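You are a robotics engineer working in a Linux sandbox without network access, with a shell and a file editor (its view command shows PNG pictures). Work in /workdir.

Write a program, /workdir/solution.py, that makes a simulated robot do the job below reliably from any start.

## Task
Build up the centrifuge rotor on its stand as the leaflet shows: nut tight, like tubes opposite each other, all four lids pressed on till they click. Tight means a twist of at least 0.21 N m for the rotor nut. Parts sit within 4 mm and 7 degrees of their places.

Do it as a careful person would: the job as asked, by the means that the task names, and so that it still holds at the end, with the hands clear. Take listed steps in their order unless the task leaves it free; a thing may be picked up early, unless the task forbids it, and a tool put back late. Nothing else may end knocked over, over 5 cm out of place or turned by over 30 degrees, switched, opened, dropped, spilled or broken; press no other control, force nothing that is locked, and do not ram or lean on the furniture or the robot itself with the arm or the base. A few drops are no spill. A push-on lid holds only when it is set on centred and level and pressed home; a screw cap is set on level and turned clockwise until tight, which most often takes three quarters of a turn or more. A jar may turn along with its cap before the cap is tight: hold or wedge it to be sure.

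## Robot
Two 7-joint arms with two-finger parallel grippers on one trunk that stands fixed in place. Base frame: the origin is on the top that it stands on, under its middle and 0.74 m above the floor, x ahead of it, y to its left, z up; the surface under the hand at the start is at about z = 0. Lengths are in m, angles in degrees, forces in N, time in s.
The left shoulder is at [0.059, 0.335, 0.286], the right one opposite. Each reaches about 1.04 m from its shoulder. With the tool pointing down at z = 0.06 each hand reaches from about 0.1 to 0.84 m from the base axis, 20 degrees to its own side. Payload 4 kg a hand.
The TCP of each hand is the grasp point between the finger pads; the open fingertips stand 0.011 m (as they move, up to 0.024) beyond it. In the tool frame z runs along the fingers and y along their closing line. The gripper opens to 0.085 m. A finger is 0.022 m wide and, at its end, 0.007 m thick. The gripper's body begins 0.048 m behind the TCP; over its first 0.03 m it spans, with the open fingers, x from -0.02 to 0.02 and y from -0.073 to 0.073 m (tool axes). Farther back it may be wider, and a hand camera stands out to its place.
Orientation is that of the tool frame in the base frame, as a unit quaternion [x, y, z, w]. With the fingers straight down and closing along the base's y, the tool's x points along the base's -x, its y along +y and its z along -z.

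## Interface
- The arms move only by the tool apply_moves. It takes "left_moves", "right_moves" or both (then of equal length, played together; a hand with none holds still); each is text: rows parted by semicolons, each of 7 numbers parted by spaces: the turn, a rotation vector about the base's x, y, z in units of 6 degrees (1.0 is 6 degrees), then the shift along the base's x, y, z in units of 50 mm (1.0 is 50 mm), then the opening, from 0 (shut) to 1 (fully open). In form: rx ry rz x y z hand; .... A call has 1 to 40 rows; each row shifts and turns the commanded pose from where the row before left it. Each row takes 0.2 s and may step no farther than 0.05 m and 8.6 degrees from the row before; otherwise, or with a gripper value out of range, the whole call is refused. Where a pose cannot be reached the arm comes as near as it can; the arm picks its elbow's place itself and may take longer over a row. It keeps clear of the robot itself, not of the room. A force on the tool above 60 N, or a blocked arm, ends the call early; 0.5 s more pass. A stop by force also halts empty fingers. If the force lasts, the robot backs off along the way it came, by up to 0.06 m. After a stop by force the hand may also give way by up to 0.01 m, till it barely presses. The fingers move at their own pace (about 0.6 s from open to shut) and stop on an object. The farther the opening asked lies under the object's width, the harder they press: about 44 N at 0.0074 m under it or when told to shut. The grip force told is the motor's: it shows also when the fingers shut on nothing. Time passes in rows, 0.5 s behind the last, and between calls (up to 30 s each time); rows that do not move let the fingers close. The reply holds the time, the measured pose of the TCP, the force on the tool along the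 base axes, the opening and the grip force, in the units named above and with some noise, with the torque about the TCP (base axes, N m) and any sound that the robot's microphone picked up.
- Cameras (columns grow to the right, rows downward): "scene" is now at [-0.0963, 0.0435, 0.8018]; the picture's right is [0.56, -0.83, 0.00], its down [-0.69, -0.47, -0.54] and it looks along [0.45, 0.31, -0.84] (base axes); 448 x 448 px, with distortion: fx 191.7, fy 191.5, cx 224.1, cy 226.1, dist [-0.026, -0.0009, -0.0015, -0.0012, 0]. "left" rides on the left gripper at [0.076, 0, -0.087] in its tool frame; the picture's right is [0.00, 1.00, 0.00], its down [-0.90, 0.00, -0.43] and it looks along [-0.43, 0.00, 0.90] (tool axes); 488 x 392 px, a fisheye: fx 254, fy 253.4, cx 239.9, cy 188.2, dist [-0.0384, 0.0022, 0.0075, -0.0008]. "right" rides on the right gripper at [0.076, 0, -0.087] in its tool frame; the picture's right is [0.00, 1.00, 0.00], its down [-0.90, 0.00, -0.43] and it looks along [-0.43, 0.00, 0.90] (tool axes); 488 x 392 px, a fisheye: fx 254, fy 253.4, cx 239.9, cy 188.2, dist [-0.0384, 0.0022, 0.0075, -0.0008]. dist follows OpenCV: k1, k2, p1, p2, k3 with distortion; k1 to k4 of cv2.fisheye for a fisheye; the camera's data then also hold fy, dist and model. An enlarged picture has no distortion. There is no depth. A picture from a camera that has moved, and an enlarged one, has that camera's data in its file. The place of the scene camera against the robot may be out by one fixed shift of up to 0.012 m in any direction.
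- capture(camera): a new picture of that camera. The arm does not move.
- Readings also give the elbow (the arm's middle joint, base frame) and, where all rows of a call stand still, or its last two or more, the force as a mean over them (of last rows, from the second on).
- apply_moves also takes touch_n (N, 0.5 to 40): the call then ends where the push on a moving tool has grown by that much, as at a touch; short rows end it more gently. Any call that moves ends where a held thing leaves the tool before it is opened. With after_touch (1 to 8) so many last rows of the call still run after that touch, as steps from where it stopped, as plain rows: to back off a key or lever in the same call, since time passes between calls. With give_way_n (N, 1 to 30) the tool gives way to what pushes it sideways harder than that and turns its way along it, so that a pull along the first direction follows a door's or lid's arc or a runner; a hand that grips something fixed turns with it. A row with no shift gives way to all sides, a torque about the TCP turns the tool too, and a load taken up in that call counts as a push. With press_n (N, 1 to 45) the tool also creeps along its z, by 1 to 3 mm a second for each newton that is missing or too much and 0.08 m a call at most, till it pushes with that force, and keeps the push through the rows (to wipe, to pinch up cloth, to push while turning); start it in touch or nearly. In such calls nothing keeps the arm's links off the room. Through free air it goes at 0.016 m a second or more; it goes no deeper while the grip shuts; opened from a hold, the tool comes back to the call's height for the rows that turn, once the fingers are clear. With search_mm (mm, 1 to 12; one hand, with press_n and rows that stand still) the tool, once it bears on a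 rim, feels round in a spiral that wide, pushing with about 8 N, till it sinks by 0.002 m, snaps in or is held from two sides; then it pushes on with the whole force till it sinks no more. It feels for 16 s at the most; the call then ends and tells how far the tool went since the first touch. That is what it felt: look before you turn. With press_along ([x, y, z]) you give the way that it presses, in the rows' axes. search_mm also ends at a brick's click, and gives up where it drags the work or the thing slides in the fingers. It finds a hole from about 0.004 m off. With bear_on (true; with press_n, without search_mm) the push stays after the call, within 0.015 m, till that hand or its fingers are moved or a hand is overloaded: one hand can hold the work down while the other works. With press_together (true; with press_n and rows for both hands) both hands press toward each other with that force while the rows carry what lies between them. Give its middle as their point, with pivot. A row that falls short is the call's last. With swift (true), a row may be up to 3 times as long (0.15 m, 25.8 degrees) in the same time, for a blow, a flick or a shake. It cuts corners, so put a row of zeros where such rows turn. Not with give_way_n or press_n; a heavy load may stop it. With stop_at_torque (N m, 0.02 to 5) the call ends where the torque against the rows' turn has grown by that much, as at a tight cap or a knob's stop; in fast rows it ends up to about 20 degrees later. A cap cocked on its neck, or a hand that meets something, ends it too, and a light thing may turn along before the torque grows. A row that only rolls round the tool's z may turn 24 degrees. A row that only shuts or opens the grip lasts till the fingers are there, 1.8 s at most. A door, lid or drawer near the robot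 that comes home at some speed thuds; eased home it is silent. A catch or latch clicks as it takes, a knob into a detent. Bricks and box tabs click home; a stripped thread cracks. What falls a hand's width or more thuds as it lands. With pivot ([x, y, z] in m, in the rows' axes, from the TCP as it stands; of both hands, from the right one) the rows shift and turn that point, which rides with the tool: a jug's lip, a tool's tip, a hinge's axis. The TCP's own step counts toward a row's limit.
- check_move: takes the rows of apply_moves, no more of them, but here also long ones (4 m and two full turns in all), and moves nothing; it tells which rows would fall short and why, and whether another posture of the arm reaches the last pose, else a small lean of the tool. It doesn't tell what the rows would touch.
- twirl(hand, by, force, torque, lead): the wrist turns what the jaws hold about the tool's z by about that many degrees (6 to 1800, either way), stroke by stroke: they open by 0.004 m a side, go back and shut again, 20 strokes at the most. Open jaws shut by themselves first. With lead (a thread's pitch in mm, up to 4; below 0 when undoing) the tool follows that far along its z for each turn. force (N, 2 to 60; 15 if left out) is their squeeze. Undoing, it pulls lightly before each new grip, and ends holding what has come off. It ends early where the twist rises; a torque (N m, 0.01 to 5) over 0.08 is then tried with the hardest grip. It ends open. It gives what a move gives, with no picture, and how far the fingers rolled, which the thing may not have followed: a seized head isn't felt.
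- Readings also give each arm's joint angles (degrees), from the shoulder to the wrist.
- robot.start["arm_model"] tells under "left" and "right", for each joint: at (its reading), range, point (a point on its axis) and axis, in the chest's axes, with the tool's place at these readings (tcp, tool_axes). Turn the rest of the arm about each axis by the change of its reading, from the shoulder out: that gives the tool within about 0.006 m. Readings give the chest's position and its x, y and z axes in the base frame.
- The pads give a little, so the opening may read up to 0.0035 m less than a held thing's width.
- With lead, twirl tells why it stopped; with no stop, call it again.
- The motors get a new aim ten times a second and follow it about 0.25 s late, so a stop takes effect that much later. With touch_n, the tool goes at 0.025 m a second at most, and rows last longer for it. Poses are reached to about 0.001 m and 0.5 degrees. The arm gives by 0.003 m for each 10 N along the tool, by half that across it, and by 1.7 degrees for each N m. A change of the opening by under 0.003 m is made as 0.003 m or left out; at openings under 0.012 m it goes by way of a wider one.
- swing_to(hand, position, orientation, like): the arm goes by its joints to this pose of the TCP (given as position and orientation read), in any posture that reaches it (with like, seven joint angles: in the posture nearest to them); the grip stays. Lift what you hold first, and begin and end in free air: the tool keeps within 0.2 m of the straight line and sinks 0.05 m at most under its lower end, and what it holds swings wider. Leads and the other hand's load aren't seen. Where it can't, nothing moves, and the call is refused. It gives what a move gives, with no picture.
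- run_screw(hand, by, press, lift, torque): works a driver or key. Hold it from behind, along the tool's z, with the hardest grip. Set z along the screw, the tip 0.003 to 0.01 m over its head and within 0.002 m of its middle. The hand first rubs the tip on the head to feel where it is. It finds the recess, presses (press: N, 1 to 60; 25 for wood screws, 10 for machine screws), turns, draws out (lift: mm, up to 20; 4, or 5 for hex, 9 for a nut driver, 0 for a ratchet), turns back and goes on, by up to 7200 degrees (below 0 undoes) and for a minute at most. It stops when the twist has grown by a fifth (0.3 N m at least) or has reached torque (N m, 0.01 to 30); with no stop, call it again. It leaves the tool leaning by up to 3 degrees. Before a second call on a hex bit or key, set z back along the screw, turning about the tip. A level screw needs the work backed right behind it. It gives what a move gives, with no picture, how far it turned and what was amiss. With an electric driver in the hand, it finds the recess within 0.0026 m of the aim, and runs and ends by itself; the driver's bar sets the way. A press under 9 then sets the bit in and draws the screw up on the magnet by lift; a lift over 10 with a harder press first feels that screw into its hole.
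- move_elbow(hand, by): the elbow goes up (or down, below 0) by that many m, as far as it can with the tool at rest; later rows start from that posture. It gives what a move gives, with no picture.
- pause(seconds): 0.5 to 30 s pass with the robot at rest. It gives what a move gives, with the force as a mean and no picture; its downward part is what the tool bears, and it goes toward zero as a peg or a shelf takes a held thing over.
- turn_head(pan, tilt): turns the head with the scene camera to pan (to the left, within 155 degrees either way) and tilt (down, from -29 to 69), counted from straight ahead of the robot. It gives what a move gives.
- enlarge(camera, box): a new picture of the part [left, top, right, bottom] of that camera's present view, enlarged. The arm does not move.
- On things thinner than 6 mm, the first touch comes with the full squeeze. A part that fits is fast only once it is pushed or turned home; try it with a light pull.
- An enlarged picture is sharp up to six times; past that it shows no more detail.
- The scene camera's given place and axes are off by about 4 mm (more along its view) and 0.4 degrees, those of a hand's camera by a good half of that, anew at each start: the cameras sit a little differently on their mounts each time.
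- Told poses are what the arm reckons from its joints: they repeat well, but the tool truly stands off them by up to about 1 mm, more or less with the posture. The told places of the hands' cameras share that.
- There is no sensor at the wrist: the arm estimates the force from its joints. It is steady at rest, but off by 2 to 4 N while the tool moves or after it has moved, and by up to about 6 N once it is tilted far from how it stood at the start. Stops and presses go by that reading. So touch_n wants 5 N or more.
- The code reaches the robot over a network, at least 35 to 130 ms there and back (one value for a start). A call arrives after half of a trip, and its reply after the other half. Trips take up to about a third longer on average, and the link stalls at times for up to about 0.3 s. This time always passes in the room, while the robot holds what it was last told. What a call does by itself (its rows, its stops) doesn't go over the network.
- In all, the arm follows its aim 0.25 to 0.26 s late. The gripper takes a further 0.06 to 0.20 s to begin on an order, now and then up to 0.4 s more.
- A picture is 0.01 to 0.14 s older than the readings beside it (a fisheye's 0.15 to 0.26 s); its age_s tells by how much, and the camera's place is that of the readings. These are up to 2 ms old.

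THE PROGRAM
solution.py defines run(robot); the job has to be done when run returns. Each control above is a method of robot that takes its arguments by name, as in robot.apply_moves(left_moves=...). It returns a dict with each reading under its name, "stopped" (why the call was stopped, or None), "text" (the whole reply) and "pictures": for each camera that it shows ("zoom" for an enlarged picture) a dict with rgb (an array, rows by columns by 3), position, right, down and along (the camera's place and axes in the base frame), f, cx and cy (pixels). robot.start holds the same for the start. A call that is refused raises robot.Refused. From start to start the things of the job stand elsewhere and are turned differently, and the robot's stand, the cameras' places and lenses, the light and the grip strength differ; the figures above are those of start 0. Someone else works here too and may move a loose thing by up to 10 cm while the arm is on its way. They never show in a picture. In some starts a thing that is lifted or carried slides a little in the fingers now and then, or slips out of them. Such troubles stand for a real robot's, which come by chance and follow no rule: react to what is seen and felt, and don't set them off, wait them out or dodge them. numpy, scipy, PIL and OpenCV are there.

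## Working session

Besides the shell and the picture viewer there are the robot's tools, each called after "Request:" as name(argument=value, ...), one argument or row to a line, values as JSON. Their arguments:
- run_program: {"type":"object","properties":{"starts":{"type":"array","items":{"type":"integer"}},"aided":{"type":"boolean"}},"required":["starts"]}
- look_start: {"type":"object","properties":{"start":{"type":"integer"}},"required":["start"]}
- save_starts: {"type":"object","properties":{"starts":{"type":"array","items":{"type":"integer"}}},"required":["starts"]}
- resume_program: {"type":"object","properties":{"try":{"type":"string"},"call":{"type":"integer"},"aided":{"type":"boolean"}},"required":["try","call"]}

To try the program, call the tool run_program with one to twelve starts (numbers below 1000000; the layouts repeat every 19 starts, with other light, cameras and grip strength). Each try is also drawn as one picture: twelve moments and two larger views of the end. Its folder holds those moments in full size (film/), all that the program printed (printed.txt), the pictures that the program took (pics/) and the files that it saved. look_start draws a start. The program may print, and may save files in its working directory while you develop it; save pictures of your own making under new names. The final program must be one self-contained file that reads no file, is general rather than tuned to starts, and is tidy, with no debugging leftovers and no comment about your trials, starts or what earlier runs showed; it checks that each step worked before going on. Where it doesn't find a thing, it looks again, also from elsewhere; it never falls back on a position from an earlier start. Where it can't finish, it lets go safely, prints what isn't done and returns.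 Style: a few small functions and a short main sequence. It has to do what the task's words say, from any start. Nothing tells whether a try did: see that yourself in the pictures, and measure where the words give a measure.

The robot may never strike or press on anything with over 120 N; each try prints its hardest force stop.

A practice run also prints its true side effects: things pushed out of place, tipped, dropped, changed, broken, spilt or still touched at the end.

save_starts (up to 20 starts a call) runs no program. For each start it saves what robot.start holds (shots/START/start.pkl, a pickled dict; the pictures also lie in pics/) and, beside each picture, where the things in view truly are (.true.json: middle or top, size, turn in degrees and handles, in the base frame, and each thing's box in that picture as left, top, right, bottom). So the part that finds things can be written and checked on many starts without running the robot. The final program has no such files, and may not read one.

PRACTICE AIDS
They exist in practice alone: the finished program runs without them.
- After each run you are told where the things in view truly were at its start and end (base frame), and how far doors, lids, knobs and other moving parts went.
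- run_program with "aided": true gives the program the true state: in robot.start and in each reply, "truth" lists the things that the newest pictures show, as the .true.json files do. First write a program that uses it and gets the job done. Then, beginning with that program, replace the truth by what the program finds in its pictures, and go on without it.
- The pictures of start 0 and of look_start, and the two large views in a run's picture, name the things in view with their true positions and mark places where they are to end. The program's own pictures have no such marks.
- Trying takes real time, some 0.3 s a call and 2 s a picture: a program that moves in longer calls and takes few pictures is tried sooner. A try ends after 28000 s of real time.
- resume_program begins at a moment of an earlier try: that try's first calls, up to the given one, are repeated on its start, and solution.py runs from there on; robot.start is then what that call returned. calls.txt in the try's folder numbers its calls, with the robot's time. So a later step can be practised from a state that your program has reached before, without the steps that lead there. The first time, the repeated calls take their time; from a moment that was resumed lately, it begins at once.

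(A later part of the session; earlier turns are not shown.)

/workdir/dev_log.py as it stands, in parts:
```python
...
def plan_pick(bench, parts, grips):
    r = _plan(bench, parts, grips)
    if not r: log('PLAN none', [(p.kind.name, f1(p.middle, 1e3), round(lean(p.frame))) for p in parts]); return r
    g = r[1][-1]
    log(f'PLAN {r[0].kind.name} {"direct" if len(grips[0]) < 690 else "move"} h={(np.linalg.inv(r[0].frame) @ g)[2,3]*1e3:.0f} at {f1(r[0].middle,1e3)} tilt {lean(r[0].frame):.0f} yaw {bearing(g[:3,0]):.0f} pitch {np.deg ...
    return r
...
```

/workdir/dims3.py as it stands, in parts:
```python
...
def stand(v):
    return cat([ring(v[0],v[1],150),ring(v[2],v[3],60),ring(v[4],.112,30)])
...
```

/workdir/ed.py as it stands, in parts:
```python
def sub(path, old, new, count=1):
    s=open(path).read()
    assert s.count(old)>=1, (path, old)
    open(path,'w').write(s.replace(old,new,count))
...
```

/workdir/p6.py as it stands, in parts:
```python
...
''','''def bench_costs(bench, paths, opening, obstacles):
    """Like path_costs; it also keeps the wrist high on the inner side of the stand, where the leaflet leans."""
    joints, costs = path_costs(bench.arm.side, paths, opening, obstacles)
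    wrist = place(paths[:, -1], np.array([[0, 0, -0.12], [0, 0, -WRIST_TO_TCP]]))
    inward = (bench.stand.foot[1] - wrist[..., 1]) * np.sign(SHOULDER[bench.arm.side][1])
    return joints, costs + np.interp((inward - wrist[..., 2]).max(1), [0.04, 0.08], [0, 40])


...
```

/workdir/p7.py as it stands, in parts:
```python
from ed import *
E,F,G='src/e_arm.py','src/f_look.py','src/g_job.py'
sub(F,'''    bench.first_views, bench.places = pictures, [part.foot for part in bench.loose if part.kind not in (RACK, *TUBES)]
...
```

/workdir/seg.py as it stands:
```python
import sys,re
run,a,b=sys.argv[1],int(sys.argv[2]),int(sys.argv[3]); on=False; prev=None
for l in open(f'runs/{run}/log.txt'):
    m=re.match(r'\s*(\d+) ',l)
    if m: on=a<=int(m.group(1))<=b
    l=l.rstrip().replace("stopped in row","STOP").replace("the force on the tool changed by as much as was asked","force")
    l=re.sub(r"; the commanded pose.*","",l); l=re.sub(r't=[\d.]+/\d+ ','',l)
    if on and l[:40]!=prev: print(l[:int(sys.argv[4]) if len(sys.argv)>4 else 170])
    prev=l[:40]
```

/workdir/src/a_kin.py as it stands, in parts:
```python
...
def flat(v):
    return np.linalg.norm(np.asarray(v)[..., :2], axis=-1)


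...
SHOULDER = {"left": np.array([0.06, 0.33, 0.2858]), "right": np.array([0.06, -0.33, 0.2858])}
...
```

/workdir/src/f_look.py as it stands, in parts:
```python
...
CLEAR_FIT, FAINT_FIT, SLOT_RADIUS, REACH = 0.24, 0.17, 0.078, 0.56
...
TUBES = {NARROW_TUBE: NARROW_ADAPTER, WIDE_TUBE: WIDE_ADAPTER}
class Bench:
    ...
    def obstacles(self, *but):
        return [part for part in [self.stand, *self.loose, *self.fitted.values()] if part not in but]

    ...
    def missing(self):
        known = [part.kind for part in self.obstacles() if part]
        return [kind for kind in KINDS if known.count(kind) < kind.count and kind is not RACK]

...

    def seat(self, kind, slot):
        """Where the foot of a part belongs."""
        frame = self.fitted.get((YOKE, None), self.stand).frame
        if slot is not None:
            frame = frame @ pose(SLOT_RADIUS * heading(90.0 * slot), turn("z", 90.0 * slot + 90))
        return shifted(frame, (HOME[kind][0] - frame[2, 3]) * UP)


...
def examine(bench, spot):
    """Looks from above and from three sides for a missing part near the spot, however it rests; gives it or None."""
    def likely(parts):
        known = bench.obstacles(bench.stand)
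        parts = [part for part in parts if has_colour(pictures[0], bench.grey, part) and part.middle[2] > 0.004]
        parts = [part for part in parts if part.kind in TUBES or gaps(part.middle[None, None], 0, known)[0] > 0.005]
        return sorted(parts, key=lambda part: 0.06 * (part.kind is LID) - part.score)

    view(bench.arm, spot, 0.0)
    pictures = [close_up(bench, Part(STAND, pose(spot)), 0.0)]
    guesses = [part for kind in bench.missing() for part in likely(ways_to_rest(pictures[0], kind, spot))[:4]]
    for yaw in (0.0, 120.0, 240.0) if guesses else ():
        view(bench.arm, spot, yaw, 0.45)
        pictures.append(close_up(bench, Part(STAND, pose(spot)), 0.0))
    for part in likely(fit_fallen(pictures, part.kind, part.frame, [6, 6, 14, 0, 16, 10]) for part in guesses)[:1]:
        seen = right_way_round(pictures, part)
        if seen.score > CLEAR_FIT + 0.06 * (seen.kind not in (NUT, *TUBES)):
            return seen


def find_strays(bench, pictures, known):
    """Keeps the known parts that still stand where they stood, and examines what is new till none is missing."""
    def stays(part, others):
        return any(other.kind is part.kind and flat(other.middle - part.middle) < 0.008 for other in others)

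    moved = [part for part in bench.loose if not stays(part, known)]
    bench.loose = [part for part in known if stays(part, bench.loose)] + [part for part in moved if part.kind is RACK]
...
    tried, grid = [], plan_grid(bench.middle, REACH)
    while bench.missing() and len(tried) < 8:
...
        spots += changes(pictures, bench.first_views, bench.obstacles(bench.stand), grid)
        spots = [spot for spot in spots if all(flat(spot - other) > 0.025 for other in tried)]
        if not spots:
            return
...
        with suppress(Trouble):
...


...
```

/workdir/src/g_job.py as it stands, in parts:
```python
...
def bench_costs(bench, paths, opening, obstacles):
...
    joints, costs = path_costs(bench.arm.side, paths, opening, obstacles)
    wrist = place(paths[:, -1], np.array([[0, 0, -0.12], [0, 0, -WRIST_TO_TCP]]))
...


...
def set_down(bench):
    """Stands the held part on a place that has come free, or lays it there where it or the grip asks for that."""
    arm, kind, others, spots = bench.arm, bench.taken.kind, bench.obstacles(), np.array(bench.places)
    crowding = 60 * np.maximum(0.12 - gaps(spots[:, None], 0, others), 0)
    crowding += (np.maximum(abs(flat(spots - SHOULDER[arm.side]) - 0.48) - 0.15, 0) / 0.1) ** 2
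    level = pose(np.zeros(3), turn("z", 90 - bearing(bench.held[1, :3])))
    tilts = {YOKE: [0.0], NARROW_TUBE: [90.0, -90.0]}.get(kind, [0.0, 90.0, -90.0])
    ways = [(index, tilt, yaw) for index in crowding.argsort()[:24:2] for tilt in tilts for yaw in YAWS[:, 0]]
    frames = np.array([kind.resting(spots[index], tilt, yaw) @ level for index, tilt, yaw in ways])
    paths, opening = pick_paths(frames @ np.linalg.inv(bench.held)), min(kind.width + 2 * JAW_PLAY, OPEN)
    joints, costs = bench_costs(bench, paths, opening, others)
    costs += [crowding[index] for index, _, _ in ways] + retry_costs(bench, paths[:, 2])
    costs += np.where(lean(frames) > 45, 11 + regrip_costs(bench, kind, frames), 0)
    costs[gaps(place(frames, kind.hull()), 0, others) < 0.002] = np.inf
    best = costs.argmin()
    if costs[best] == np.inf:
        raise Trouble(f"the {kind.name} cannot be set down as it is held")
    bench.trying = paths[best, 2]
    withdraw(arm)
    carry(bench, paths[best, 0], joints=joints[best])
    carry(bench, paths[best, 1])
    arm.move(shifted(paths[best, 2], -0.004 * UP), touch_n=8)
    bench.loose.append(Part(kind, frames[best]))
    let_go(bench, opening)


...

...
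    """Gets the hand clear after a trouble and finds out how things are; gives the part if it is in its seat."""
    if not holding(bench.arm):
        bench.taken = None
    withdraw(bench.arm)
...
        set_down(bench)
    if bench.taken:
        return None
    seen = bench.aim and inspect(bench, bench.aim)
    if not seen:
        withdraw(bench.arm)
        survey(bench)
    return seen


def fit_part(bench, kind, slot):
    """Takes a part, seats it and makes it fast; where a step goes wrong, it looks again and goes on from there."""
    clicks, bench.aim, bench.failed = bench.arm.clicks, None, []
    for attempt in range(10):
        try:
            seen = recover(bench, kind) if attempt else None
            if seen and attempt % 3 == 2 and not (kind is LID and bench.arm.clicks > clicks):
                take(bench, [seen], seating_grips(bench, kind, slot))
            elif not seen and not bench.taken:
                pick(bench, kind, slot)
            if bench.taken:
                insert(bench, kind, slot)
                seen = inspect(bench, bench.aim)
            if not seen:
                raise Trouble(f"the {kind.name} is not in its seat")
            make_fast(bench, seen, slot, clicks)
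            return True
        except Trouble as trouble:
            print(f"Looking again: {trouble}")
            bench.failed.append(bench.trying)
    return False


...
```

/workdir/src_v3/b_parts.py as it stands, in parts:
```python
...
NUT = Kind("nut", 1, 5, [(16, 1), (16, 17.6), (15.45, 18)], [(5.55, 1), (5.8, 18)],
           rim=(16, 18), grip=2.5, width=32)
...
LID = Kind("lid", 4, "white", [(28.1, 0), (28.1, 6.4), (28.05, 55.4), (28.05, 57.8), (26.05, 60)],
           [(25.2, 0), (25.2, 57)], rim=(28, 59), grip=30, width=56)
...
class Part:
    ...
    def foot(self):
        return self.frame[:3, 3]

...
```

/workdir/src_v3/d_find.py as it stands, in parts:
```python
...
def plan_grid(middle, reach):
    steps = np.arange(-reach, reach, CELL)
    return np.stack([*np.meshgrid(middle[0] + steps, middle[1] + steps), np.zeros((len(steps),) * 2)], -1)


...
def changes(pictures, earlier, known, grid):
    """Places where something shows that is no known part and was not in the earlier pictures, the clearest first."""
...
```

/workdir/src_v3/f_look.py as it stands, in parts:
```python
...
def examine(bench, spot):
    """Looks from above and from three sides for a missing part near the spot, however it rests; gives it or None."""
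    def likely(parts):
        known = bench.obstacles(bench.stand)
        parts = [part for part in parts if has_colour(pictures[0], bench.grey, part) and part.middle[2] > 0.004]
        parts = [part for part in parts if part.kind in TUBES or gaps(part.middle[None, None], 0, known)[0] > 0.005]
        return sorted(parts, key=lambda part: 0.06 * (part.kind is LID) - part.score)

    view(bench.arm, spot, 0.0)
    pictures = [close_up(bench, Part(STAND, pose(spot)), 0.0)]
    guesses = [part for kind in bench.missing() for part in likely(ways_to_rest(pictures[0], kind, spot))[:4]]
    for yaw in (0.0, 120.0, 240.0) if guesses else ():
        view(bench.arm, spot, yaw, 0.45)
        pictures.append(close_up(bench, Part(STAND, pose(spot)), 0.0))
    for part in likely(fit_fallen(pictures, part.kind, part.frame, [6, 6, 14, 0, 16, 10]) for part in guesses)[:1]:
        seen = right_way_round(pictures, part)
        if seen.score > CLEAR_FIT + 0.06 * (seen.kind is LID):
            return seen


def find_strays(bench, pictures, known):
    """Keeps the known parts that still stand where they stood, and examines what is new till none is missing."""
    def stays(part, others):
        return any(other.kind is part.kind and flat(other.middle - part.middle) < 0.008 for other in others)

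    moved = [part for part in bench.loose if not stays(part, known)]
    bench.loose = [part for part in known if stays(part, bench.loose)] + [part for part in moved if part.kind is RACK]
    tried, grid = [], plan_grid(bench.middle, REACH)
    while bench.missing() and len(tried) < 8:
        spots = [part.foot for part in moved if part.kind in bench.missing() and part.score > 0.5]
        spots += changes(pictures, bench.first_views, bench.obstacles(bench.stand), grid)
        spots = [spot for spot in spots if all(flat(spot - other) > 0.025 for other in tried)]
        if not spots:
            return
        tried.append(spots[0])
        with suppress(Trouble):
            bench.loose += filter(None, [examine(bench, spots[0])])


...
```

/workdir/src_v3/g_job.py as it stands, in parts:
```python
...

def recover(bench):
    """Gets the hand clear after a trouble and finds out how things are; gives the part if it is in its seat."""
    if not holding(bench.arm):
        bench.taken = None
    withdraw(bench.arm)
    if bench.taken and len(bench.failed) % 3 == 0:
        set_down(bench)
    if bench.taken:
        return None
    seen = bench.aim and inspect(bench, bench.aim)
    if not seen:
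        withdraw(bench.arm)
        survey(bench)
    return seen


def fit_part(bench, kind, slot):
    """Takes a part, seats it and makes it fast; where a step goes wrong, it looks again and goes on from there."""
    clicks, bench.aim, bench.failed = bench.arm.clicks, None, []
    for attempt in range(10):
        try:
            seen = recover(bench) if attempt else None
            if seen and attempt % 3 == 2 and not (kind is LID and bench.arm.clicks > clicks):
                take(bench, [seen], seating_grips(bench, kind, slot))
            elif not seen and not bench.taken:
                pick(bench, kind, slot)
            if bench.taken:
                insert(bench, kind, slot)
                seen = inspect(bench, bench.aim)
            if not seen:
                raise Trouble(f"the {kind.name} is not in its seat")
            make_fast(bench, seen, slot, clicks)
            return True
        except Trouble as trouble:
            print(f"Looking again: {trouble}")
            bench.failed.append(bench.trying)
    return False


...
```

```bash
cd /workdir && cat > p8.py <<'EOF'
from ed import *
E,F,G='src/e_arm.py','src/f_look.py','src/g_job.py'
sub(F,'''    def seat(self, kind, slot):
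''','''    def inward(self, points):
        """How far the points lie from the stand toward the robot's other side, where the leaflet leans."""
        return (self.stand.foot[1] - points[..., 1]) * np.sign(SHOULDER[self.arm.side][1])

    def seat(self, kind, slot):
''')
sub(G,'''    """Like path_costs; it also keeps the wrist high on the inner side of the stand, where the leaflet leans."""
''','''    """Like path_costs; it also keeps the wrist high over the leaflet."""
''')
sub(G,'''    inward = (bench.stand.foot[1] - wrist[..., 1]) * np.sign(SHOULDER[bench.arm.side][1])
    return joints, costs + np.interp((inward - wrist[..., 2]).max(1), [0.04, 0.08], [0, 40])
''','''    return joints, costs + np.interp((bench.inward(wrist) - wrist[..., 2]).max(1), [0.04, 0.08], [0, 40])
''')
sub(F,'''        spots = [part.foot for part in moved if part.kind in bench.missing() and part.score > 0.5]
        spots += changes(pictures, bench.first_views, bench.obstacles(bench.stand), grid)
        spots = [spot for spot in spots if all(flat(spot - other) > 0.025 for other in tried)]
        if not spots:
            return
        tried.append(spots[0])
        with suppress(Trouble):
            bench.loose += filter(None, [examine(bench, spots[0])])
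''','''        spots = [part.middle * [1, 1, 0] for part in likely if part.kind in bench.missing()]
        spots += changes(pictures, bench.first_views, bench.obstacles(bench.stand), grid)
        spots = [spot for spot in spots if all(flat(spot - other) > 0.025 for other in tried)]
        if not spots:
            return
        tried.append(min(spots, key=lambda spot: bench.inward(spot) > 0.18))
        with suppress(Trouble):
            bench.loose += filter(None, [examine(bench, tried[-1])])
''')
sub(F,'''    tried, grid = [], plan_grid(bench.middle, REACH)
''','''    likely = [part for part in known if not part.upright] + [part for part in moved if part.score > 0.5]
    tried, grid = [], plan_grid(bench.middle, REACH)
''')
sub(F,'''CLEAR_FIT + 0.06 * (seen.kind is LID):''','''CLEAR_FIT + 0.06 * (seen.kind not in (NUT, *TUBES)):''')
sub(G,'''def recover(bench):''','''def recover(bench, kind):''')
sub(G,'''    if bench.taken and len(bench.failed) % 3 == 0:''','''    if bench.taken and (bench.taken.kind is not kind or len(bench.failed) % 3 == 0):''')
sub(G,'''recover(bench) if attempt''','''recover(bench, kind) if attempt''')
EOF
python p8.py; python seg.py 031_start71 333 340 150; python seg.py 031_start71 368 382 150 | grep -v swing;  python vf.py 400 031_start71:341 031_start71:329
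```

```text
333 swing  p=[199.4 617.0 310.2] F=[0.8 -2.3 -1.0] w=53.5 q=[-119, 46, -43, 88, -22, 100, 130]
334 apply  p=[279.9 521.0 174.3] F=[-1.9 -1.2 -0.5] w=53.5
335 apply {'touch_n': 8} p=[280.4 521.1 34.8] F=[-1.7 -1.8 -0.8] w=53.5  ["STOP 7 (left hand): force
336 apply  p=[280.4 521.0 34.7] F=[-1.3 -1.7 0.1] w=77.6
337 apply  p=[280.4 521.0 174.6] F=[-1.4 -1.6 -0.1] w=78.1
338 apply  p=[199.5 617.0 309.6] F=[-0.5 -1.2 0.2] w=78.1
PLAN bucket direct h=78 at [287.5 513.5 40.0] tilt 0 yaw 150 pitch 15 roll 0
339 swing  p=[310.5 499.8 310.2] F=[0.0 -2.0 -0.5] w=78.1 q=[-27, 6, -5, 101, 12, 82, -131]
340 apply  p=[289.9 512.5 217.7] F=[0.0 -1.8 -0.3] w=78.1
  -> ('bucket', '[262.3 492.5 40.7]', 'tilt', 0, 'yaw', 24, 0.53) 48
PLAN bucket direct h=78 at [262.3 492.5 40.7] tilt 0 yaw -135 pitch 15 roll 0
381 apply  p=[263.9 494.6 219.0] F=[0.2 -1.4 0.3] w=85.1
   382 fit bucket score 0.50 foot [262.6 493.0 0.7] d=[0.6 0.4 0.0][-0.0 -0.0 -0.4] truth-fit [1.3 0.9 -0.7] tilt 0
PLAN bucket direct h=78 at [262.7 493.1 40.7] tilt 0 yaw -136 pitch 15 roll 0
```

View /workdir/pics/v.png

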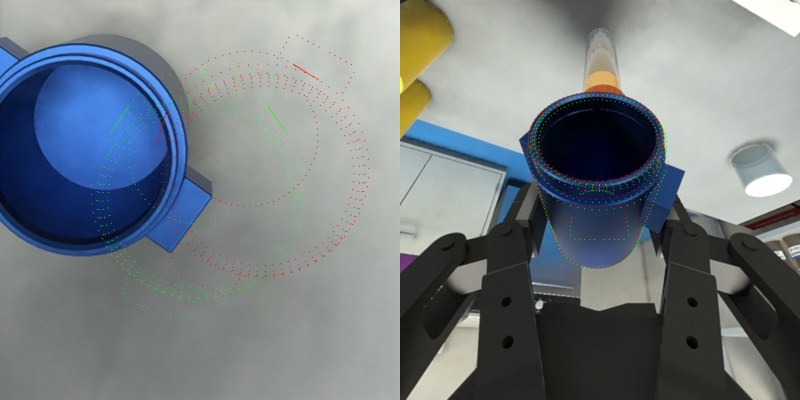

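```bash
cd /workdir && sed -i 's/min(kind.width + 2 \* JAW_PLAY, OPEN)/min(kind.width + 0.03, OPEN)/' src/g_job.py && timeout 500 python t20.py 1 10 | awk '{print $1,$2,$NF}' | tr '\n' ';' | cut -c1-900; sed -i 's/len(grips\[0\]) < 690/len(grips[0]) < 690/' dev_log.py; ./build.sh dev x_force.py; cat > brief.sh <<'EOF'
python seg.py $1 $2 $3 ${4:-170} | grep "EXAM\|->\|PLAN\|PRINT\|left the\|leant\|REFUS\|^DROP"
EOF
```

```text
014_start44  014_start44;yoke None 0.2s;nut None 0.2s;bucket 0 0.4s;bucket 2 0.4s;bucket 1 0.3s;bucket 3 0.3s;narrow adapter 0.3s;narrow adapter 0.2s;wide adapter 0.3s;wide adapter 0.2s;narrow tube 0.3s;narrow tube 0.2s;wide tube 0.3s;wide tube 0.2s;lid 0 0.4s;lid 2 0.3s;lid 1 0.3s;lid 3 0.2s;025_start59  025_start59;yoke None 0.2s;nut None 0.2s;bucket 0 0.4s;bucket 2 0.3s;bucket 1 0.3s;bucket 3 0.3s;narrow adapter 0.3s;narrow adapter 0.2s;wide adapter 0.3s;wide adapter 0.2s;narrow tube 0.3s;narrow tube 0.2s;wide tube 0.3s;wide tube 0.2s;lid 0 0.4s;lid 2 0.3s;lid 1 0.3s;lid 3 0.2s;
```

Request:
run_program(
  starts=[71,72,74,75],
  aided=true,
)

```text
start 71: the program ran to its end; ended at 1900 s after 713 calls; force stops 0; side effects: none; picture: runs/032_start71/film.png
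truly, at the start (base frame, m): rotor stand middle [0.6, 0.324, 0.056], turned 179.0 degrees; rotor yoke middle [0.866, 0.289, 0.017], turned -71.0 degrees; rotor bucket middle [0.502, 0.48, 0.04], turned -90.0 degrees; wide tube adapter middle [0.597, 0.478, 0.044], turned -13.0 degrees; wide harvest tube middle [0.447, 0.412, 0.058], turned -117.0 degrees; rotor bucket middle [0.403, 0.518, 0.04], turned -123.0 degrees; narrow tube adapter middle [0.899, 0.46, 0.044], turned -171.0 degrees; narrow harvest tube middle [0.421, 0.305, 0.063], turned -173.0 degrees; rotor bucket middle [0.285, 0.514, 0.04], turned 91.0 degrees; wide tube adapter middle [0.614, 0.57, 0.044], turned -41.0 degrees; wide harvest tube middle [0.306, 0.169, 0.058], turned -174.0 degrees; rotor bucket middle [0.316, 0.402, 0.04], turned -94.0 degrees; narrow tube adapter middle [0.673, 0.482, 0.044], turned 86.0 degrees; narrow harvest tube middle [0.357, 0.297, 0.063], turned -173.0 degrees; rotor nut middle [0.392, 0.368, 0.009], turned -172.0 degrees; bucket lid middle [0.193, 0.428, 0.03], turned 143.0 degrees
truly, at the end (base frame, m): rotor stand middle [0.6, 0.324, 0.056], turned 179.0 degrees; rotor yoke middle [0.865, 0.291, 0.017], turned -73.0 degrees; rotor bucket middle [0.502, 0.48, 0.04], turned -90.0 degrees; wide tube adapter middle [0.597, 0.478, 0.044], turned -13.0 degrees; wide harvest tube middle [0.447, 0.412, 0.058], turned -117.0 degrees; rotor bucket middle [0.403, 0.518, 0.04], turned -123.0 degrees; narrow tube adapter middle [0.899, 0.46, 0.044], turned -171.0 degrees; narrow harvest tube middle [0.421, 0.305, 0.063], turned -173.0 degrees; rotor bucket middle [0.285, 0.514, 0.04], turned 91.0 degrees; wide tube adapter middle [0.614, 0.57, 0.044], turned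 -41.0 degrees; wide harvest tube middle [0.306, 0.169, 0.058], turned -174.0 degrees; rotor bucket middle [0.316, 0.402, 0.04], turned -94.0 degrees; narrow tube adapter middle [0.673, 0.482, 0.044], turned 86.0 degrees; narrow harvest tube middle [0.357, 0.297, 0.063], turned -173.0 degrees; rotor nut middle [0.392, 0.368, 0.009], turned -172.0 degrees; bucket lid middle [0.193, 0.428, 0.03], turned 143.0 degrees
53 DROP yoke 0.11
55 Looking again: forced drop
129 Looking again: no yoke can be taken
202 Looking again: no yoke can be taken
275 Looking again: no yoke can be taken
348 Looking again: no yoke can be taken
421 Looking again: no yoke can be taken
494 Looking again: no yoke can be taken
567 Looking again: no yoke can be taken
640 Looking again: no yoke can be taken
713 Looking again: no yoke can be taken
713 FAILED yoke
713 fitted 0

start 72: the program ran to its end; ended at 2159 s after 994 calls; force stops 0; side effects: none; picture: runs/032_start72/film.png
truly, at the start (base frame, m): rotor stand middle [0.59, 0.313, 0.056], turned 178.0 degrees; rotor yoke middle [0.834, 0.264, 0.017], turned -176.0 degrees; rotor bucket middle [0.339, 0.435, 0.04], turned -72.0 degrees; wide tube adapter middle [0.759, 0.423, 0.044], turned -114.0 degrees; wide harvest tube middle [0.364, 0.355, 0.058], turned -46.0 degrees; rotor bucket middle [0.46, 0.489, 0.04], turned 170.0 degrees; narrow tube adapter middle [0.593, 0.487, 0.044], turned 124.0 degrees; narrow harvest tube middle [0.407, 0.254, 0.063], turned 180.0 degrees; rotor bucket middle [0.238, 0.201, 0.04], turned -91.0 degrees; wide tube adapter middle [0.687, 0.563, 0.044], turned -145.0 degrees; wide harvest tube middle [0.278, 0.336, 0.058], turned -174.0 degrees; rotor bucket middle [0.171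, 0.342, 0.04], turned 97.0 degrees; narrow tube adapter middle [0.682, 0.469, 0.044], turned 0.0 degrees; narrow harvest tube middle [0.343, 0.254, 0.063], turned 180.0 degrees; rotor nut middle [0.762, 0.503, 0.009], turned -99.0 degrees; bucket lid middle [0.479, 0.591, 0.03], turned -162.0 degrees
truly, at the end (base frame, m): rotor stand middle [0.59, 0.313, 0.056], turned 178.0 degrees; rotor yoke middle [0.589, 0.312, 0.078], turned 160.0 degrees; rotor bucket middle [0.517, 0.34, 0.053], turned -20.0 degrees; wide tube adapter middle [0.564, 0.239, 0.061], turned 91.0 degrees; rotor bucket middle [0.664, 0.287, 0.053], turned 160.0 degrees; narrow tube adapter middle [0.665, 0.286, 0.061], turned 92.0 degrees; rotor bucket middle [0.617, 0.386, 0.053], turned 71.0 degrees; wide harvest tube middle [0.564, 0.239, 0.079], turned 67.0 degrees; rotor bucket middle [0.564, 0.239, 0.053], turned 70.0 degrees; narrow tube adapter middle [0.518, 0.34, 0.061], turned -56.0 degrees; narrow harvest tube middle [0.518, 0.339, 0.079], turned -171.0 degrees; rotor nut middle [0.59, 0.313, 0.104], turned 49.0 degrees; bucket lid middle [0.664, 0.286, 0.116], turned 168.0 degrees; bucket lid middle [0.517, 0.34, 0.116], turned 21.0 degrees; bucket lid middle [0.564, 0.239, 0.115], turned -130.0 degrees; bucket lid middle [0.617, 0.386, 0.116], turned 66.0 degrees
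80 DROP nut 0.18
82 Looking again: forced drop
207 DROP bucket 0.17
209 Looking again: forced drop
290 DROP bucket 0.17
292 Looking again: forced drop
490 Looking again: the narrow adapter has slipped out
590 DROP wide adapter 0.1
592 Looking again: forced drop
643 Looking again: swing_to was refused: it found no way there; nothing moved
646 Looking again: swing_to was refused: it found no way there; nothing moved
649 Looking again: swing_to was refused: it found no way there; nothing moved
652 Looking again: swing_to was refused: it found no way there; nothing moved
655 Looking again: swing_to was refused: it found no way there; nothing moved
658 Looking again: swing_to was refused: it found no way there; nothing moved
661 Looking again: swing_to was refused: it found no way there; nothing moved
664 Looking again: swing_to was refused: it found no way there; nothing moved
994 fitted 18

start 74: the program ran to its end; ended at 5265 s after 1343 calls; force stops 0; side effects: none; picture: runs/032_start74/film.png
truly, at the start (base frame, m): rotor stand middle [0.547, 0.249, 0.056], turned -173.0 degrees; rotor yoke middle [0.777, 0.217, 0.017], turned -179.0 degrees; rotor bucket middle [0.229, 0.506, 0.04], turned 79.0 degrees; wide tube adapter middle [0.781, 0.386, 0.044], turned -89.0 degrees; wide harvest tube middle [0.441, 0.41, 0.058], turned 11.0 degrees; rotor bucket middle [0.333, 0.478, 0.04], turned -172.0 degrees; narrow tube adapter middle [0.78, 0.498, 0.044], turned -48.0 degrees; narrow harvest tube middle [0.37, 0.248, 0.063], turned -172.0 degrees; rotor bucket middle [0.171, 0.299, 0.04], turned -102.0 degrees; wide tube adapter middle [0.891, 0.46, 0.044], turned -130.0 degrees; wide harvest tube middle [0.324, 0.35, 0.058], turned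 -55.0 degrees; rotor bucket middle [0.518, 0.431, 0.04], turned 92.0 degrees; narrow tube adapter middle [0.645, 0.433, 0.044], turned 46.0 degrees; narrow harvest tube middle [0.306, 0.239, 0.063], turned -172.0 degrees; rotor nut middle [0.704, 0.359, 0.009], turned 0.0 degrees; bucket lid middle [0.23, 0.421, 0.03], turned 18.0 degrees
truly, at the end (base frame, m): 
ut 0.12
139 Looking again: forced drop
215 Looking again: the nut does not come tight
261 Looking again: the nut does not come tight
281 Looking again: the nut does not come tight
301 Looking again: the nut does not come tight
349 Looking again: the nut does not come tight
369 Looking again: the nut does not come tight
389 Looking again: the nut does not come tight
410 Looking again: the yoke is not where it was
413 Looking again: the nut has slipped out
413 FAILED nut
431 Looking again: the yoke is not where it was
436 Looking again: the yoke is not where it was
440 Looking again: the yoke is not where it was
501 Looking again: the yoke is not where it was
506 Looking again: the yoke is not where it was
511 Looking again: the yoke is not where it was
560 Looking again: the yoke is not where it was
565 Looking again: the yoke is not where it was
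570 Looking again: the yoke is not where it was
619 Looking again: the yoke is not where it was
619 FAILED bucket
642 Looking again: the yoke is not where it was
647 Looking again: the yoke is not where it was
651 Looking again: the yoke is not where it was
700 Looking again: the yoke is not where it was
705 Looking again: the yoke is not where it was
710 Looking again: the yoke is not where it was
759 Looking again: the yoke is not where it was
764 Looking again: the yoke is not where it was
769 Looking again: the yoke is not where it was
818 Looking again: the yoke is not where it was
818 FAILED bucket
838 DROP bucket 0.15
840 Looking again: forced drop
894 Looking again: the yoke is not where it was
898 Looking again: the yoke is not where it was
959 Looking again: the yoke is not where it was
964 Looking again: the yoke is not where it was
969 Looking again: the yoke is not where it was
1030 Looking again: the yoke is not where it was
1035 Looking again: the yoke is not where it was
1040 Looking again: the yoke is not where it was
1101 Looking again: the yoke is not where it was
1101 FAILED bucket
1124 Looking again: the yoke is not where it was
1129 Looking again: the yoke is not where it was
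1133 Looking again: the yoke is not where it was
1194 Looking again: the yoke is not where it was
1199 Looking again: the yoke is not where it was
1204 Looking again: the yoke is not where it was
1265 Looking again: the yoke is not where it was
1270 Looking again: the yoke is not where it was
1275 Looking again: the yoke is not where it was
1336 Looking again: the yoke is not where it was
1336 FAILED bucket
1343 fitted 1

start 75: the program ran to its end; ended at 12607 s after 3304 calls; force stops 0; side effects: none; picture: runs/032_start75/film.png
truly, at the start (base frame, m): rotor stand middle [0.593, 0.275, 0.056], turned -177.0 degrees; rotor yoke middle [0.872, 0.277, 0.017], turned 159.0 degrees; rotor bucket middle [0.519, 0.463, 0.04], turned -70.0 degrees; wide tube adapter middle [0.999, 0.454, 0.044], turned 56.0 degrees; wide harvest tube middle [0.283, 0.176, 0.058], turned -133.0 degrees; rotor bucket middle [0.37, 0.479, 0.04], turned -83.0 degrees; narrow tube adapter middle [0.659, 0.436, 0.044], turned -62.0 degrees; narrow harvest tube middle [0.431, 0.263, 0.063], turned -179.0 degrees; rotor bucket middle [0.203, 0.302, 0.04], turned -96.0 degrees; wide tube adapter middle [0.747, 0.488, 0.044], turned 35.0 degrees; wide harvest tube middle [0.175, 0.396, 0.058], turned 45.0 degrees; rotor bucket middle [0.298, 0.359, 0.04], turned 147.0 degrees; narrow tube adapter middle [0.566, 0.558, 0.044], turned 92.0 degrees; narrow harvest tube middle [0.367, 0.261, 0.063], turned -179.0 degrees; rotor nut middle [0.401, 0.367, 0.009], turned 90.0 degrees; bucket lid middle [0.456, 0.558, 0.03], turned -6.0 degrees
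truly, at the end (base frame, m): rotor stand middle [0.593, 0.275, 0.056], turned -177.0 degrees; rotor yoke middle [0.666, 0.239, 0.073], turned -171.0 degrees; rotor bucket middle [0.519, 0.463, 0.04], turned -70.0 degrees; wide tube adapter middle [0.999, 0.454, 0.044], turned 56.0 degrees; wide harvest tube middle [0.283, 0.176, 0.058], turned -133.0 degrees; rotor bucket middle [0.37, 0.479, 0.04], turned -83.0 degrees; narrow tube adapter middle [0.659, 0.436, 0.044], turned -62.0 degrees; narrow harvest tube middle [0.431, 0.263, 0.063], turned -179.0 degrees; rotor bucket middle [0.203, 0.302, 0.04], turned -96.0 degrees; wide tube adapter middle [0.747, 0.488, 0.044], turned 35.0 degrees; wide harvest tube middle [0.175, 0.396, 0.058], turned 45.0 degrees; rotor bucket middle [0.298, 0.359, 0.04], turned 147.0 degrees; narrow tube adapter middle [0.566, 0.558, 0.044], turned 92.0 degrees; narrow harvest tube middle [0.367, 0.261, 0.063], turned -179.0 degrees; rotor nut middle [0.401, 0.367, 0.009], turned 90.0 degrees; bucket lid middle [0.456, 0.558, 0.03], turned -6.0 degrees
54 Looking again: the yoke has slipped out
416 Looking again: no yoke can be taken
777 Looking again: no yoke can be taken
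1138 Looking again: no yoke can be taken
1499 Looking again: no yoke can be taken
1860 Looking again: no yoke can be taken
2221 Looking again: no yoke can be taken
2582 Looking again: no yoke can be taken
2943 Looking again: no yoke can be taken
3304 Looking again: no yoke can be taken
3304 FAILED yoke
3304 fitted 0
```

```bash
cd /workdir; bash brief.sh 032_start71 53 130; grep -m3 STOCK runs/032_start71/log.txt | tail -1 | cut -c1-200; echo; python seg.py 032_start72 630 668 150; echo; python seg.py 032_start75 50 56 200; bash brief.sh 032_start75 54 200 | head -24
```

```text
DROP yoke 0.112 [863.6 288.4 112.6]
PRINT DROP yoke 0.11
PRINT Looking again: forced drop
PLAN none []
PRINT Looking again: no yoke can be taken
STOCK [('stand', '[597.5 324.0]', 0.82), ('rack', '[392.5 269.0]', 0.33), ('yoke', '[865.0 291.5]', 0.36), ('nut', '[390.0 366.5]', 0.78), ('bucket', '[500.0 479.0]', 0.64), ('bucket', '[315.0 401.5]'

631 swing  p=[670.1 563.7 309.5] F=[-0.2 -1.5 1.7] w=85.2 q=[-32, 48, -1, 37, -22, 92, -72]
632 apply  p=[705.3 519.8 167.9] F=[0.4 -1.7 1.9] w=85.2
   634 fit wide adapter held score 0.43 foot [751.1 445.1 21.6] d=[0.3 -0.4 0.0][-0.0 -0.0 0.0] truth-fit [0.7 0.2 0.9] tilt 90
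635 apply  p=[721.2 523.7 76.5] F=[1.2 -0.2 2.6] w=55.2
636 apply {'touch_n': 8} p=[728.8 526.6 30.7] F=[-1.0 0.3 2.1] w=55.2
   637 fit wide adapter held score 0.47 foot [751.0 445.4 22.7] d=[-0.0 0.3 1.1][0.0 -0.0 -0.0] truth-fit [0.7 -0.1 -0.2] tilt 90
638 apply  p=[728.9 526.7 31.0] F=[-0.8 0.5 3.2] w=42.7
639 apply  p=[682.9 473.3 178.8] F=[0.1 -0.6 -0.7] w=42.7
640 apply  p=[683.4 473.2 310.4] F=[-0.9 -0.5 0.8] w=42.7
641 REFUSED swing_to was refused: it found no way there; nothing moved
642 swing  p=[479.3 309.9 385.1] F=[0.9 -2.4 -0.1] w=42.7 q=[1, 15, -2, 75, 0, 90, -22]
643 REFUSED swing_to was refused: it found no way there; nothing moved
PRINT Looking again: swing_to was refused: it found no way there; nothing moved
644 REFUSED swing_to was refused: it found no way there; nothing moved
645 swing  p=[473.3 254.8 386.0] F=[0.2 -0.1 -0.6] w=42.7 q=[10, 14, -1, 75, 0, 90, 3]
646 REFUSED swing_to was refused: it found no way there; nothing moved
PRINT Looking again: swing_to was refused: it found no way there; nothing moved
647 REFUSED swing_to was refused: it found no way there; nothing moved
648 swing  p=[477.7 374.5 386.2] F=[-0.1 -1.2 0.3] w=42.7 q=[-6, 14, 0, 75, 0, 90, -13]
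649 REFUSED swing_to was refused: it found no way there; nothing moved
PRINT Looking again: swing_to was refused: it found no way there; nothing moved
650 REFUSED swing_to was refused: it found no way there; nothing moved
651 swing  p=[475.3 265.9 385.0] F=[-1.1 -0.7 0.8] w=42.7 q=[8, 15, -1, 75, 0, 90, 10]
652 REFUSED swing_to was refused: it found no way there; nothing moved
PRINT Looking again: swing_to was refused: it found no way there; nothing moved
653 REFUSED swing_to was refused: it found no way there; nothing moved
654 swing  p=[470.4 239.0 385.5] F=[0.4 -0.1 -0.8] w=42.7 q=[12, 15, 0, 75, 0, 90, 19]
655 REFUSED swing_to was refused: it found no way there; nothing moved
PRINT Looking again: swing_to was refused: it found no way there; nothing moved
656 REFUSED swing_to was refused: it found no way there; nothing moved
657 swing  p=[479.6 351.7 385.6] F=[-1.6 -2.8 0.8] w=42.7 q=[-3, 14, 0, 75, 0, 90, 25]
658 REFUSED swing_to was refused: it found no way there; nothing moved
PRINT Looking again: swing_to was refused: it found no way there; nothing moved
659 REFUSED swing_to was refused: it found no way there; nothing moved
660 swing  p=[474.5 257.8 385.7] F=[-1.1 0.1 0.8] w=42.7 q=[9, 15, -1, 75, 0, 91, 29]
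661 REFUSED swing_to was refused: it found no way there; nothing moved
PRINT Looking again: swing_to was refused: it found no way there; nothing moved
662 REFUSED swing_to was refused: it found no way there; nothing moved
663 swing  p=[469.1 235.5 385.8] F=[-0.9 1.0 0.0] w=42.7 q=[11, 14, -2, 75, 1, 90, 28]
664 REFUSED swing_to was refused: it found no way there; nothing moved
PRINT Looking again: swing_to was refused: it found no way there; nothing moved
665 swing  p=[601.0 621.6 309.6] F=[1.2 -0.9 0.9] w=42.7 q=[-64, 54, -19, 60, -52, 88, 113]
666 apply  p=[652.7 559.5 224.9] F=[-0.3 -0.8 1.4] w=42.7
667 apply {'touch_n': 8} p=[653.9 561.2 84.9] F=[0.9 -1.4 2.6] w=42.7  ["STOP 7 (left hand): force
668 apply  p=[653.9 561.2 84.9] F=[0.8 -1.3 2.6] w=73.7

50 apply {'touch_n': 8} p=[867.9 277.8 42.0] F=[-0.4 1.3 -1.6] w=52.5
   51 fit yoke score 0.35 foot [872.3 278.0 0.0] d=[0.1 -0.1 0.0][0.0 0.0 0.0] truth-fit [-0.3 -1.0 -0.0] tilt 0
52 apply  p=[867.8 277.6 42.5] F=[-0.5 0.9 -1.5] w=39.3
53 apply  p=[827.7 277.9 212.3] F=[-1.3 -0.1 -4.2] w=38.5
54 apply  p=[607.5 239.4 212.6] F=[0.8 -1.8 0.4] w=28.5  ['STOP 10 (left hand): the held thing left the tool
PRINT Looking again: the yoke has slipped out
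55 apply  p=[606.8 239.7 310.5] F=[0.5 -2.1 -1.7] w=28.5
56 apply  p=[606.8 239.7 310.0] F=[0.6 -2.1 -1.6] w=85.3
54 apply  p=[607.5 239.4 212.6] F=[0.8 -1.8 0.4] w=28.5  ['STOP 10 (left hand): the held thing left the tool
PRINT Looking again: the yoke has slipped out
EXAMINE [690.0 236.5 0.0] ['yoke']
  -> None 69
EXAMINE [637.5 201.5 0.0] ['yoke']
  -> None 52
EXAMINE [635.0 261.5 0.0] ['yoke']
  -> None 51
EXAMINE [720.0 289.0 0.0] ['yoke']
  -> None 54
EXAMINE [692.5 176.5 0.0] ['yoke']
  -> None 53
EXAMINE [577.5 204.0 0.0] ['yoke']
  -> None 44
EXAMINE [620.0 144.0 0.0] ['yoke']
  -> None 47
EXAMINE [745.0 211.5 0.0] ['yoke']
  -> None 48
EXAMINE [690.0 236.5 0.0] ['yoke']
```

```bash
cd /workdir && head -5 runs/032_start74/printed.txt; bash brief.sh 032_start74 100 200; python seg.py 032_start74 192 262 250 | grep -v swing
```

```text
51 Looking again: the yoke is not between the fingers
137 DROP nut 0.12
139 Looking again: forced drop
215 Looking again: the nut does not come tight
261 Looking again: the nut does not come tight
  -> ('yoke', '[813.5 180.5 16.7]', 'tilt', 0, 'yaw', 1, 0.54) 49
PLAN yoke direct h=42 at [813.5 180.5 16.7] tilt 0 yaw -9 pitch 20 roll 0
PLAN nut direct h=25 at [705.0 361.5 9.0] tilt 0 yaw -10 pitch 5 roll 0
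DROP nut 0.12 [704.8 359.0 120.1]
PRINT DROP nut 0.12
PRINT Looking again: forced drop
EXAMINE [700.0 324.0 0.0] ['nut']
  -> ('nut', '[699.5 322.5 9.1]', 'tilt', 1, 'yaw', -180, 0.53) 48
PLAN nut direct h=25 at [699.5 322.5 9.1] tilt 1 yaw 0 pitch 6 roll 0
   192 fit nut held score 0.43 foot [546.7 249.7 124.4] d=[0.2 0.5 -0.1][0.0 0.0 0.0] truth-fit [-0.7 0.3 -0.4] tilt 179
193 apply {'touch_n': 10} p=[548.0 248.3 154.4] F=[-0.9 -0.9 0.3] w=31.9
194 apply {'touch_n': 10} p=[548.0 248.7 138.9] F=[-0.6 -3.2 0.4] w=31.9
195 apply  p=[548.0 248.7 138.9] F=[-1.0 -1.6 1.7] w=43.5
196 apply  p=[547.8 249.4 278.8] F=[-0.2 -1.2 0.2] w=43.5
197 apply  p=[545.6 248.8 309.6] F=[-0.3 -0.3 1.3] w=43.5
199 apply  p=[525.4 297.9 220.2] F=[-0.1 0.0 0.5] w=85.1
201 apply  p=[509.4 210.0 220.2] F=[-1.4 -0.2 0.8] w=85.1
   202 fit nut 2v score 0.35 foot [546.9 248.9 96.0] d=[-0.3 -0.4 -8.0][0.0 0.0 0.0] truth-fit [-0.9 0.1 -1.0] tilt 180
   202 fit nut 2v score 0.39 foot [545.3 248.6 93.4] d=[-0.8 -1.1 -20.6][0.2 3.3 0.0] truth-fit [0.2 0.5 1.6] tilt 180
203 apply  p=[509.4 210.9 309.5] F=[-2.0 -0.3 0.4] w=85.1
205 apply  p=[546.9 248.0 257.8] F=[-3.5 -0.6 1.8] w=85.1
   206 fit nut score 0.40 foot [544.5 249.1 93.5] d=[-0.8 0.4 0.0][-0.0 0.0 -0.0] truth-fit [1.0 -0.0 1.5] tilt 180
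207 apply  p=[545.0 249.0 146.2] F=[-1.4 0.2 1.2] w=44.5
208 apply {'touch_n': 8} p=[547.0 249.3 117.7] F=[-1.3 -0.2 1.0] w=44.5
   209 fit nut score 0.35 foot [544.6 249.0 93.8] d=[0.0 -0.1 0.4][-0.0 0.0 -0.0] truth-fit [0.9 0.1 1.2] tilt 180
210 twirl {'by': 720} p=[545.9 249.0 119.6] F=[-1.4 0.0 1.3] w=48.1  ['fingers rolled: 720.0', 'strokes: 5']
211 twirl {'by': 720} p=[546.5 248.9 119.8] F=[-1.5 0.7 0.7] w=48.1  ['fingers rolled: 720.0', 'strokes: 5']
212 twirl {'by': 720} p=[546.0 249.0 120.2] F=[-0.7 0.5 0.7] w=48.1  ['fingers rolled: 720.0', 'strokes: 5']
213 twirl {'by': 720} p=[546.6 248.9 121.7] F=[1.2 0.0 2.4] w=47.1  ['fingers rolled: 720.0', 'strokes: 5']
214 twirl {'by': 720} p=[546.4 248.8 123.9] F=[-1.8 1.2 1.3] w=47.1  ['fingers rolled: 720.0', 'strokes: 5']
215 twirl {'by': 720} p=[545.1 248.5 127.0] F=[-0.5 -0.6 0.9] w=47.1  ['fingers rolled: 720.0', 'strokes: 5']
PRINT Looking again: the nut does not come tight
216 apply  p=[545.7 250.3 267.3] F=[-2.3 0.7 -0.5] w=44.1
217 apply  p=[546.0 251.6 309.6] F=[0.0 1.3 1.3] w=44.1
219 apply  p=[584.8 210.0 219.9] F=[-2.0 -0.6 0.5] w=85.1
221 apply  p=[568.9 298.6 219.8] F=[-1.2 -0.6 0.5] w=85.1
   222 fit nut 2v score 0.37 foot [545.9 248.4 96.4] d=[-1.2 -1.1 -7.6][0.0 0.0 0.0] truth-fit [0.1 0.6 -1.4] tilt 180
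   222 fit nut 2v score 0.33 foot [547.0 248.6 96.2] d=[-1.6 -1.5 -17.8][2.3 -4.5 0.0] truth-fit [-0.2 0.7 -1.2] tilt 180
PLAN nut direct h=26 at [545.9 248.4 105.4] tilt 0 yaw -39 pitch 10 roll 0
223 apply  p=[568.6 298.6 310.3] F=[-1.9 -0.2 0.9] w=85.1
225 apply  p=[543.6 249.2 262.3] F=[0.2 1.1 2.5] w=85.1
   226 fit nut score 0.40 foot [546.3 248.7 96.4] d=[0.3 0.3 0.0][0.0 0.0 -0.0] truth-fit [-0.3 0.3 -1.4] tilt 180
227 apply  p=[545.3 249.7 148.1] F=[0.0 -0.3 1.2] w=44.5
228 apply {'touch_n': 8} p=[545.7 249.9 121.8] F=[-0.1 0.5 1.3] w=44.5
   229 fit nut score 0.45 foot [546.1 248.5 95.1] d=[-0.2 -0.2 -1.3][0.0 0.0 -0.0] truth-fit [-0.1 0.5 -0.1] tilt 180
230 apply  p=[545.7 249.8 122.0] F=[-1.2 -0.4 1.8] w=31.2
231 apply  p=[545.1 250.5 195.1] F=[-1.1 0.1 0.4] w=31.2
232 apply  p=[500.2 288.4 196.2] F=[-0.2 0.3 0.2] w=31.2
   233 fit yoke score 0.58 foot [547.5 249.0 61.0] d=[0.0 -0.3 0.0][0.0 0.0 -0.0] truth-fit [-0.5 -0.0 0.0] tilt 0
   234 fit nut held score 0.44 foot [501.8 287.5 169.3] d=[-0.6 -0.4 -1.3][0.0 -0.0 0.0] truth-fit [-0.8 0.5 0.7] tilt 180
   234 fit nut held score 0.46 foot [501.9 287.4 169.4] d=[-0.6 -0.4 -1.2][-0.0 0.6 0.0] truth-fit [-0.9 0.6 0.6] tilt 180
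235 apply  p=[546.2 249.3 196.4] F=[-1.8 0.5 0.3] w=31.2
236 apply {'touch_n': 10} p=[545.6 250.2 150.6] F=[1.3 0.1 0.3] w=31.2
   237 fit nut held score 0.45 foot [547.0 249.6 123.8] d=[0.4 -0.1 0.2][0.0 0.0 0.0] truth-fit [0.0 0.4 0.2] tilt 180
   237 fit nut held score 0.46 foot [547.2 249.4 124.1] d=[0.2 -0.1 0.4][0.0 0.7 -0.0] truth-fit [-0.1 0.5 -0.1] tilt 180
238 apply {'touch_n': 10} p=[546.4 249.0 143.7] F=[0.0 -0.2 1.4] w=31.2
239 apply {'touch_n': 10} p=[546.2 249.8 136.9] F=[-0.5 0.9 1.0] w=31.2  ["STOP 2 (left hand): force
240 apply {'press_n': 10, 'search_mm': 4} p=[545.0 249.2 121.8] F=[-0.5 0.4 1.3] w=30.8  ['the left tool went since the first touch: [-0.0012, -0.0005, -0.0001]', 'STOP 3 (left hand): it sank and bears again, or is held from two sides
241 apply  p=[545.0 249.2 121.8] F=[-0.2 0.3 0.8] w=44.1
242 apply  p=[544.4 248.8 261.7] F=[-0.1 -0.3 1.3] w=44.1
243 apply  p=[538.3 255.4 309.8] F=[0.7 -0.8 0.5] w=44.1
245 apply  p=[553.0 302.3 219.4] F=[-0.9 0.2 0.8] w=85.1
247 apply  p=[496.2 234.3 221.0] F=[-0.4 0.0 0.8] w=85.1
   248 fit nut 2v score 0.39 foot [546.9 248.0 96.6] d=[-0.4 -1.1 -7.4][0.0 0.0 0.0] truth-fit [-0.9 1.0 -1.6] tilt 180
   248 fit nut 2v score 0.34 foot [543.1 247.9 94.1] d=[-0.5 -1.3 -20.3][-2.0 11.7 0.0] truth-fit [1.0 1.1 1.1] tilt 180
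249 apply  p=[495.6 234.3 309.9] F=[-0.9 1.3 1.0] w=85.1
251 apply  p=[547.0 247.5 261.2] F=[-1.7 0.8 2.1] w=85.1
   252 fit nut score 0.42 foot [546.8 248.3 96.6] d=[-0.2 0.2 0.0][0.0 0.0 0.0] truth-fit [-0.8 0.7 -1.6] tilt 180
253 apply  p=[546.8 249.3 149.1] F=[-0.2 -0.7 0.4] w=44.5
254 apply {'touch_n': 8} p=[547.1 248.7 121.0] F=[-0.7 -0.5 0.3] w=44.5
   255 fit nut score 0.42 foot [546.3 248.4 95.4] d=[-0.5 0.1 -1.3][0.0 0.0 0.0] truth-fit [-0.3 0.6 -0.4] tilt 180
256 twirl {'by': 720} p=[546.4 248.6 122.1] F=[-0.5 0.5 2.6] w=47.7  ['fingers rolled: 720.0', 'strokes: 5']
257 twirl {'by': 720} p=[546.2 248.7 122.9] F=[-1.4 -0.7 1.4] w=47.7  ['fingers rolled: 720.0', 'strokes: 5']
258 twirl {'by': 720} p=[547.1 247.7 124.7] F=[-1.3 -0.1 0.6] w=47.7  ['fingers rolled: 720.0', 'strokes: 5']
259 twirl {'by': 720} p=[546.8 248.8 126.5] F=[-1.5 0.3 2.2] w=47.1  ['fingers rolled: 720.0', 'strokes: 5']
260 twirl {'by': 720} p=[546.4 249.1 127.6] F=[0.0 0.1 0.7] w=47.1  ['fingers rolled: 720.0', 'strokes: 5']
261 twirl {'by': 720} p=[545.8 248.9 131.6] F=[-1.3 -1.2 2.0] w=47.1  ['fingers rolled: 720.0', 'strokes: 5']
PRINT Looking again: the nut does not come tight
262 apply  p=[546.5 252.1 271.1] F=[-1.2 0.2 1.6] w=44.1
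```

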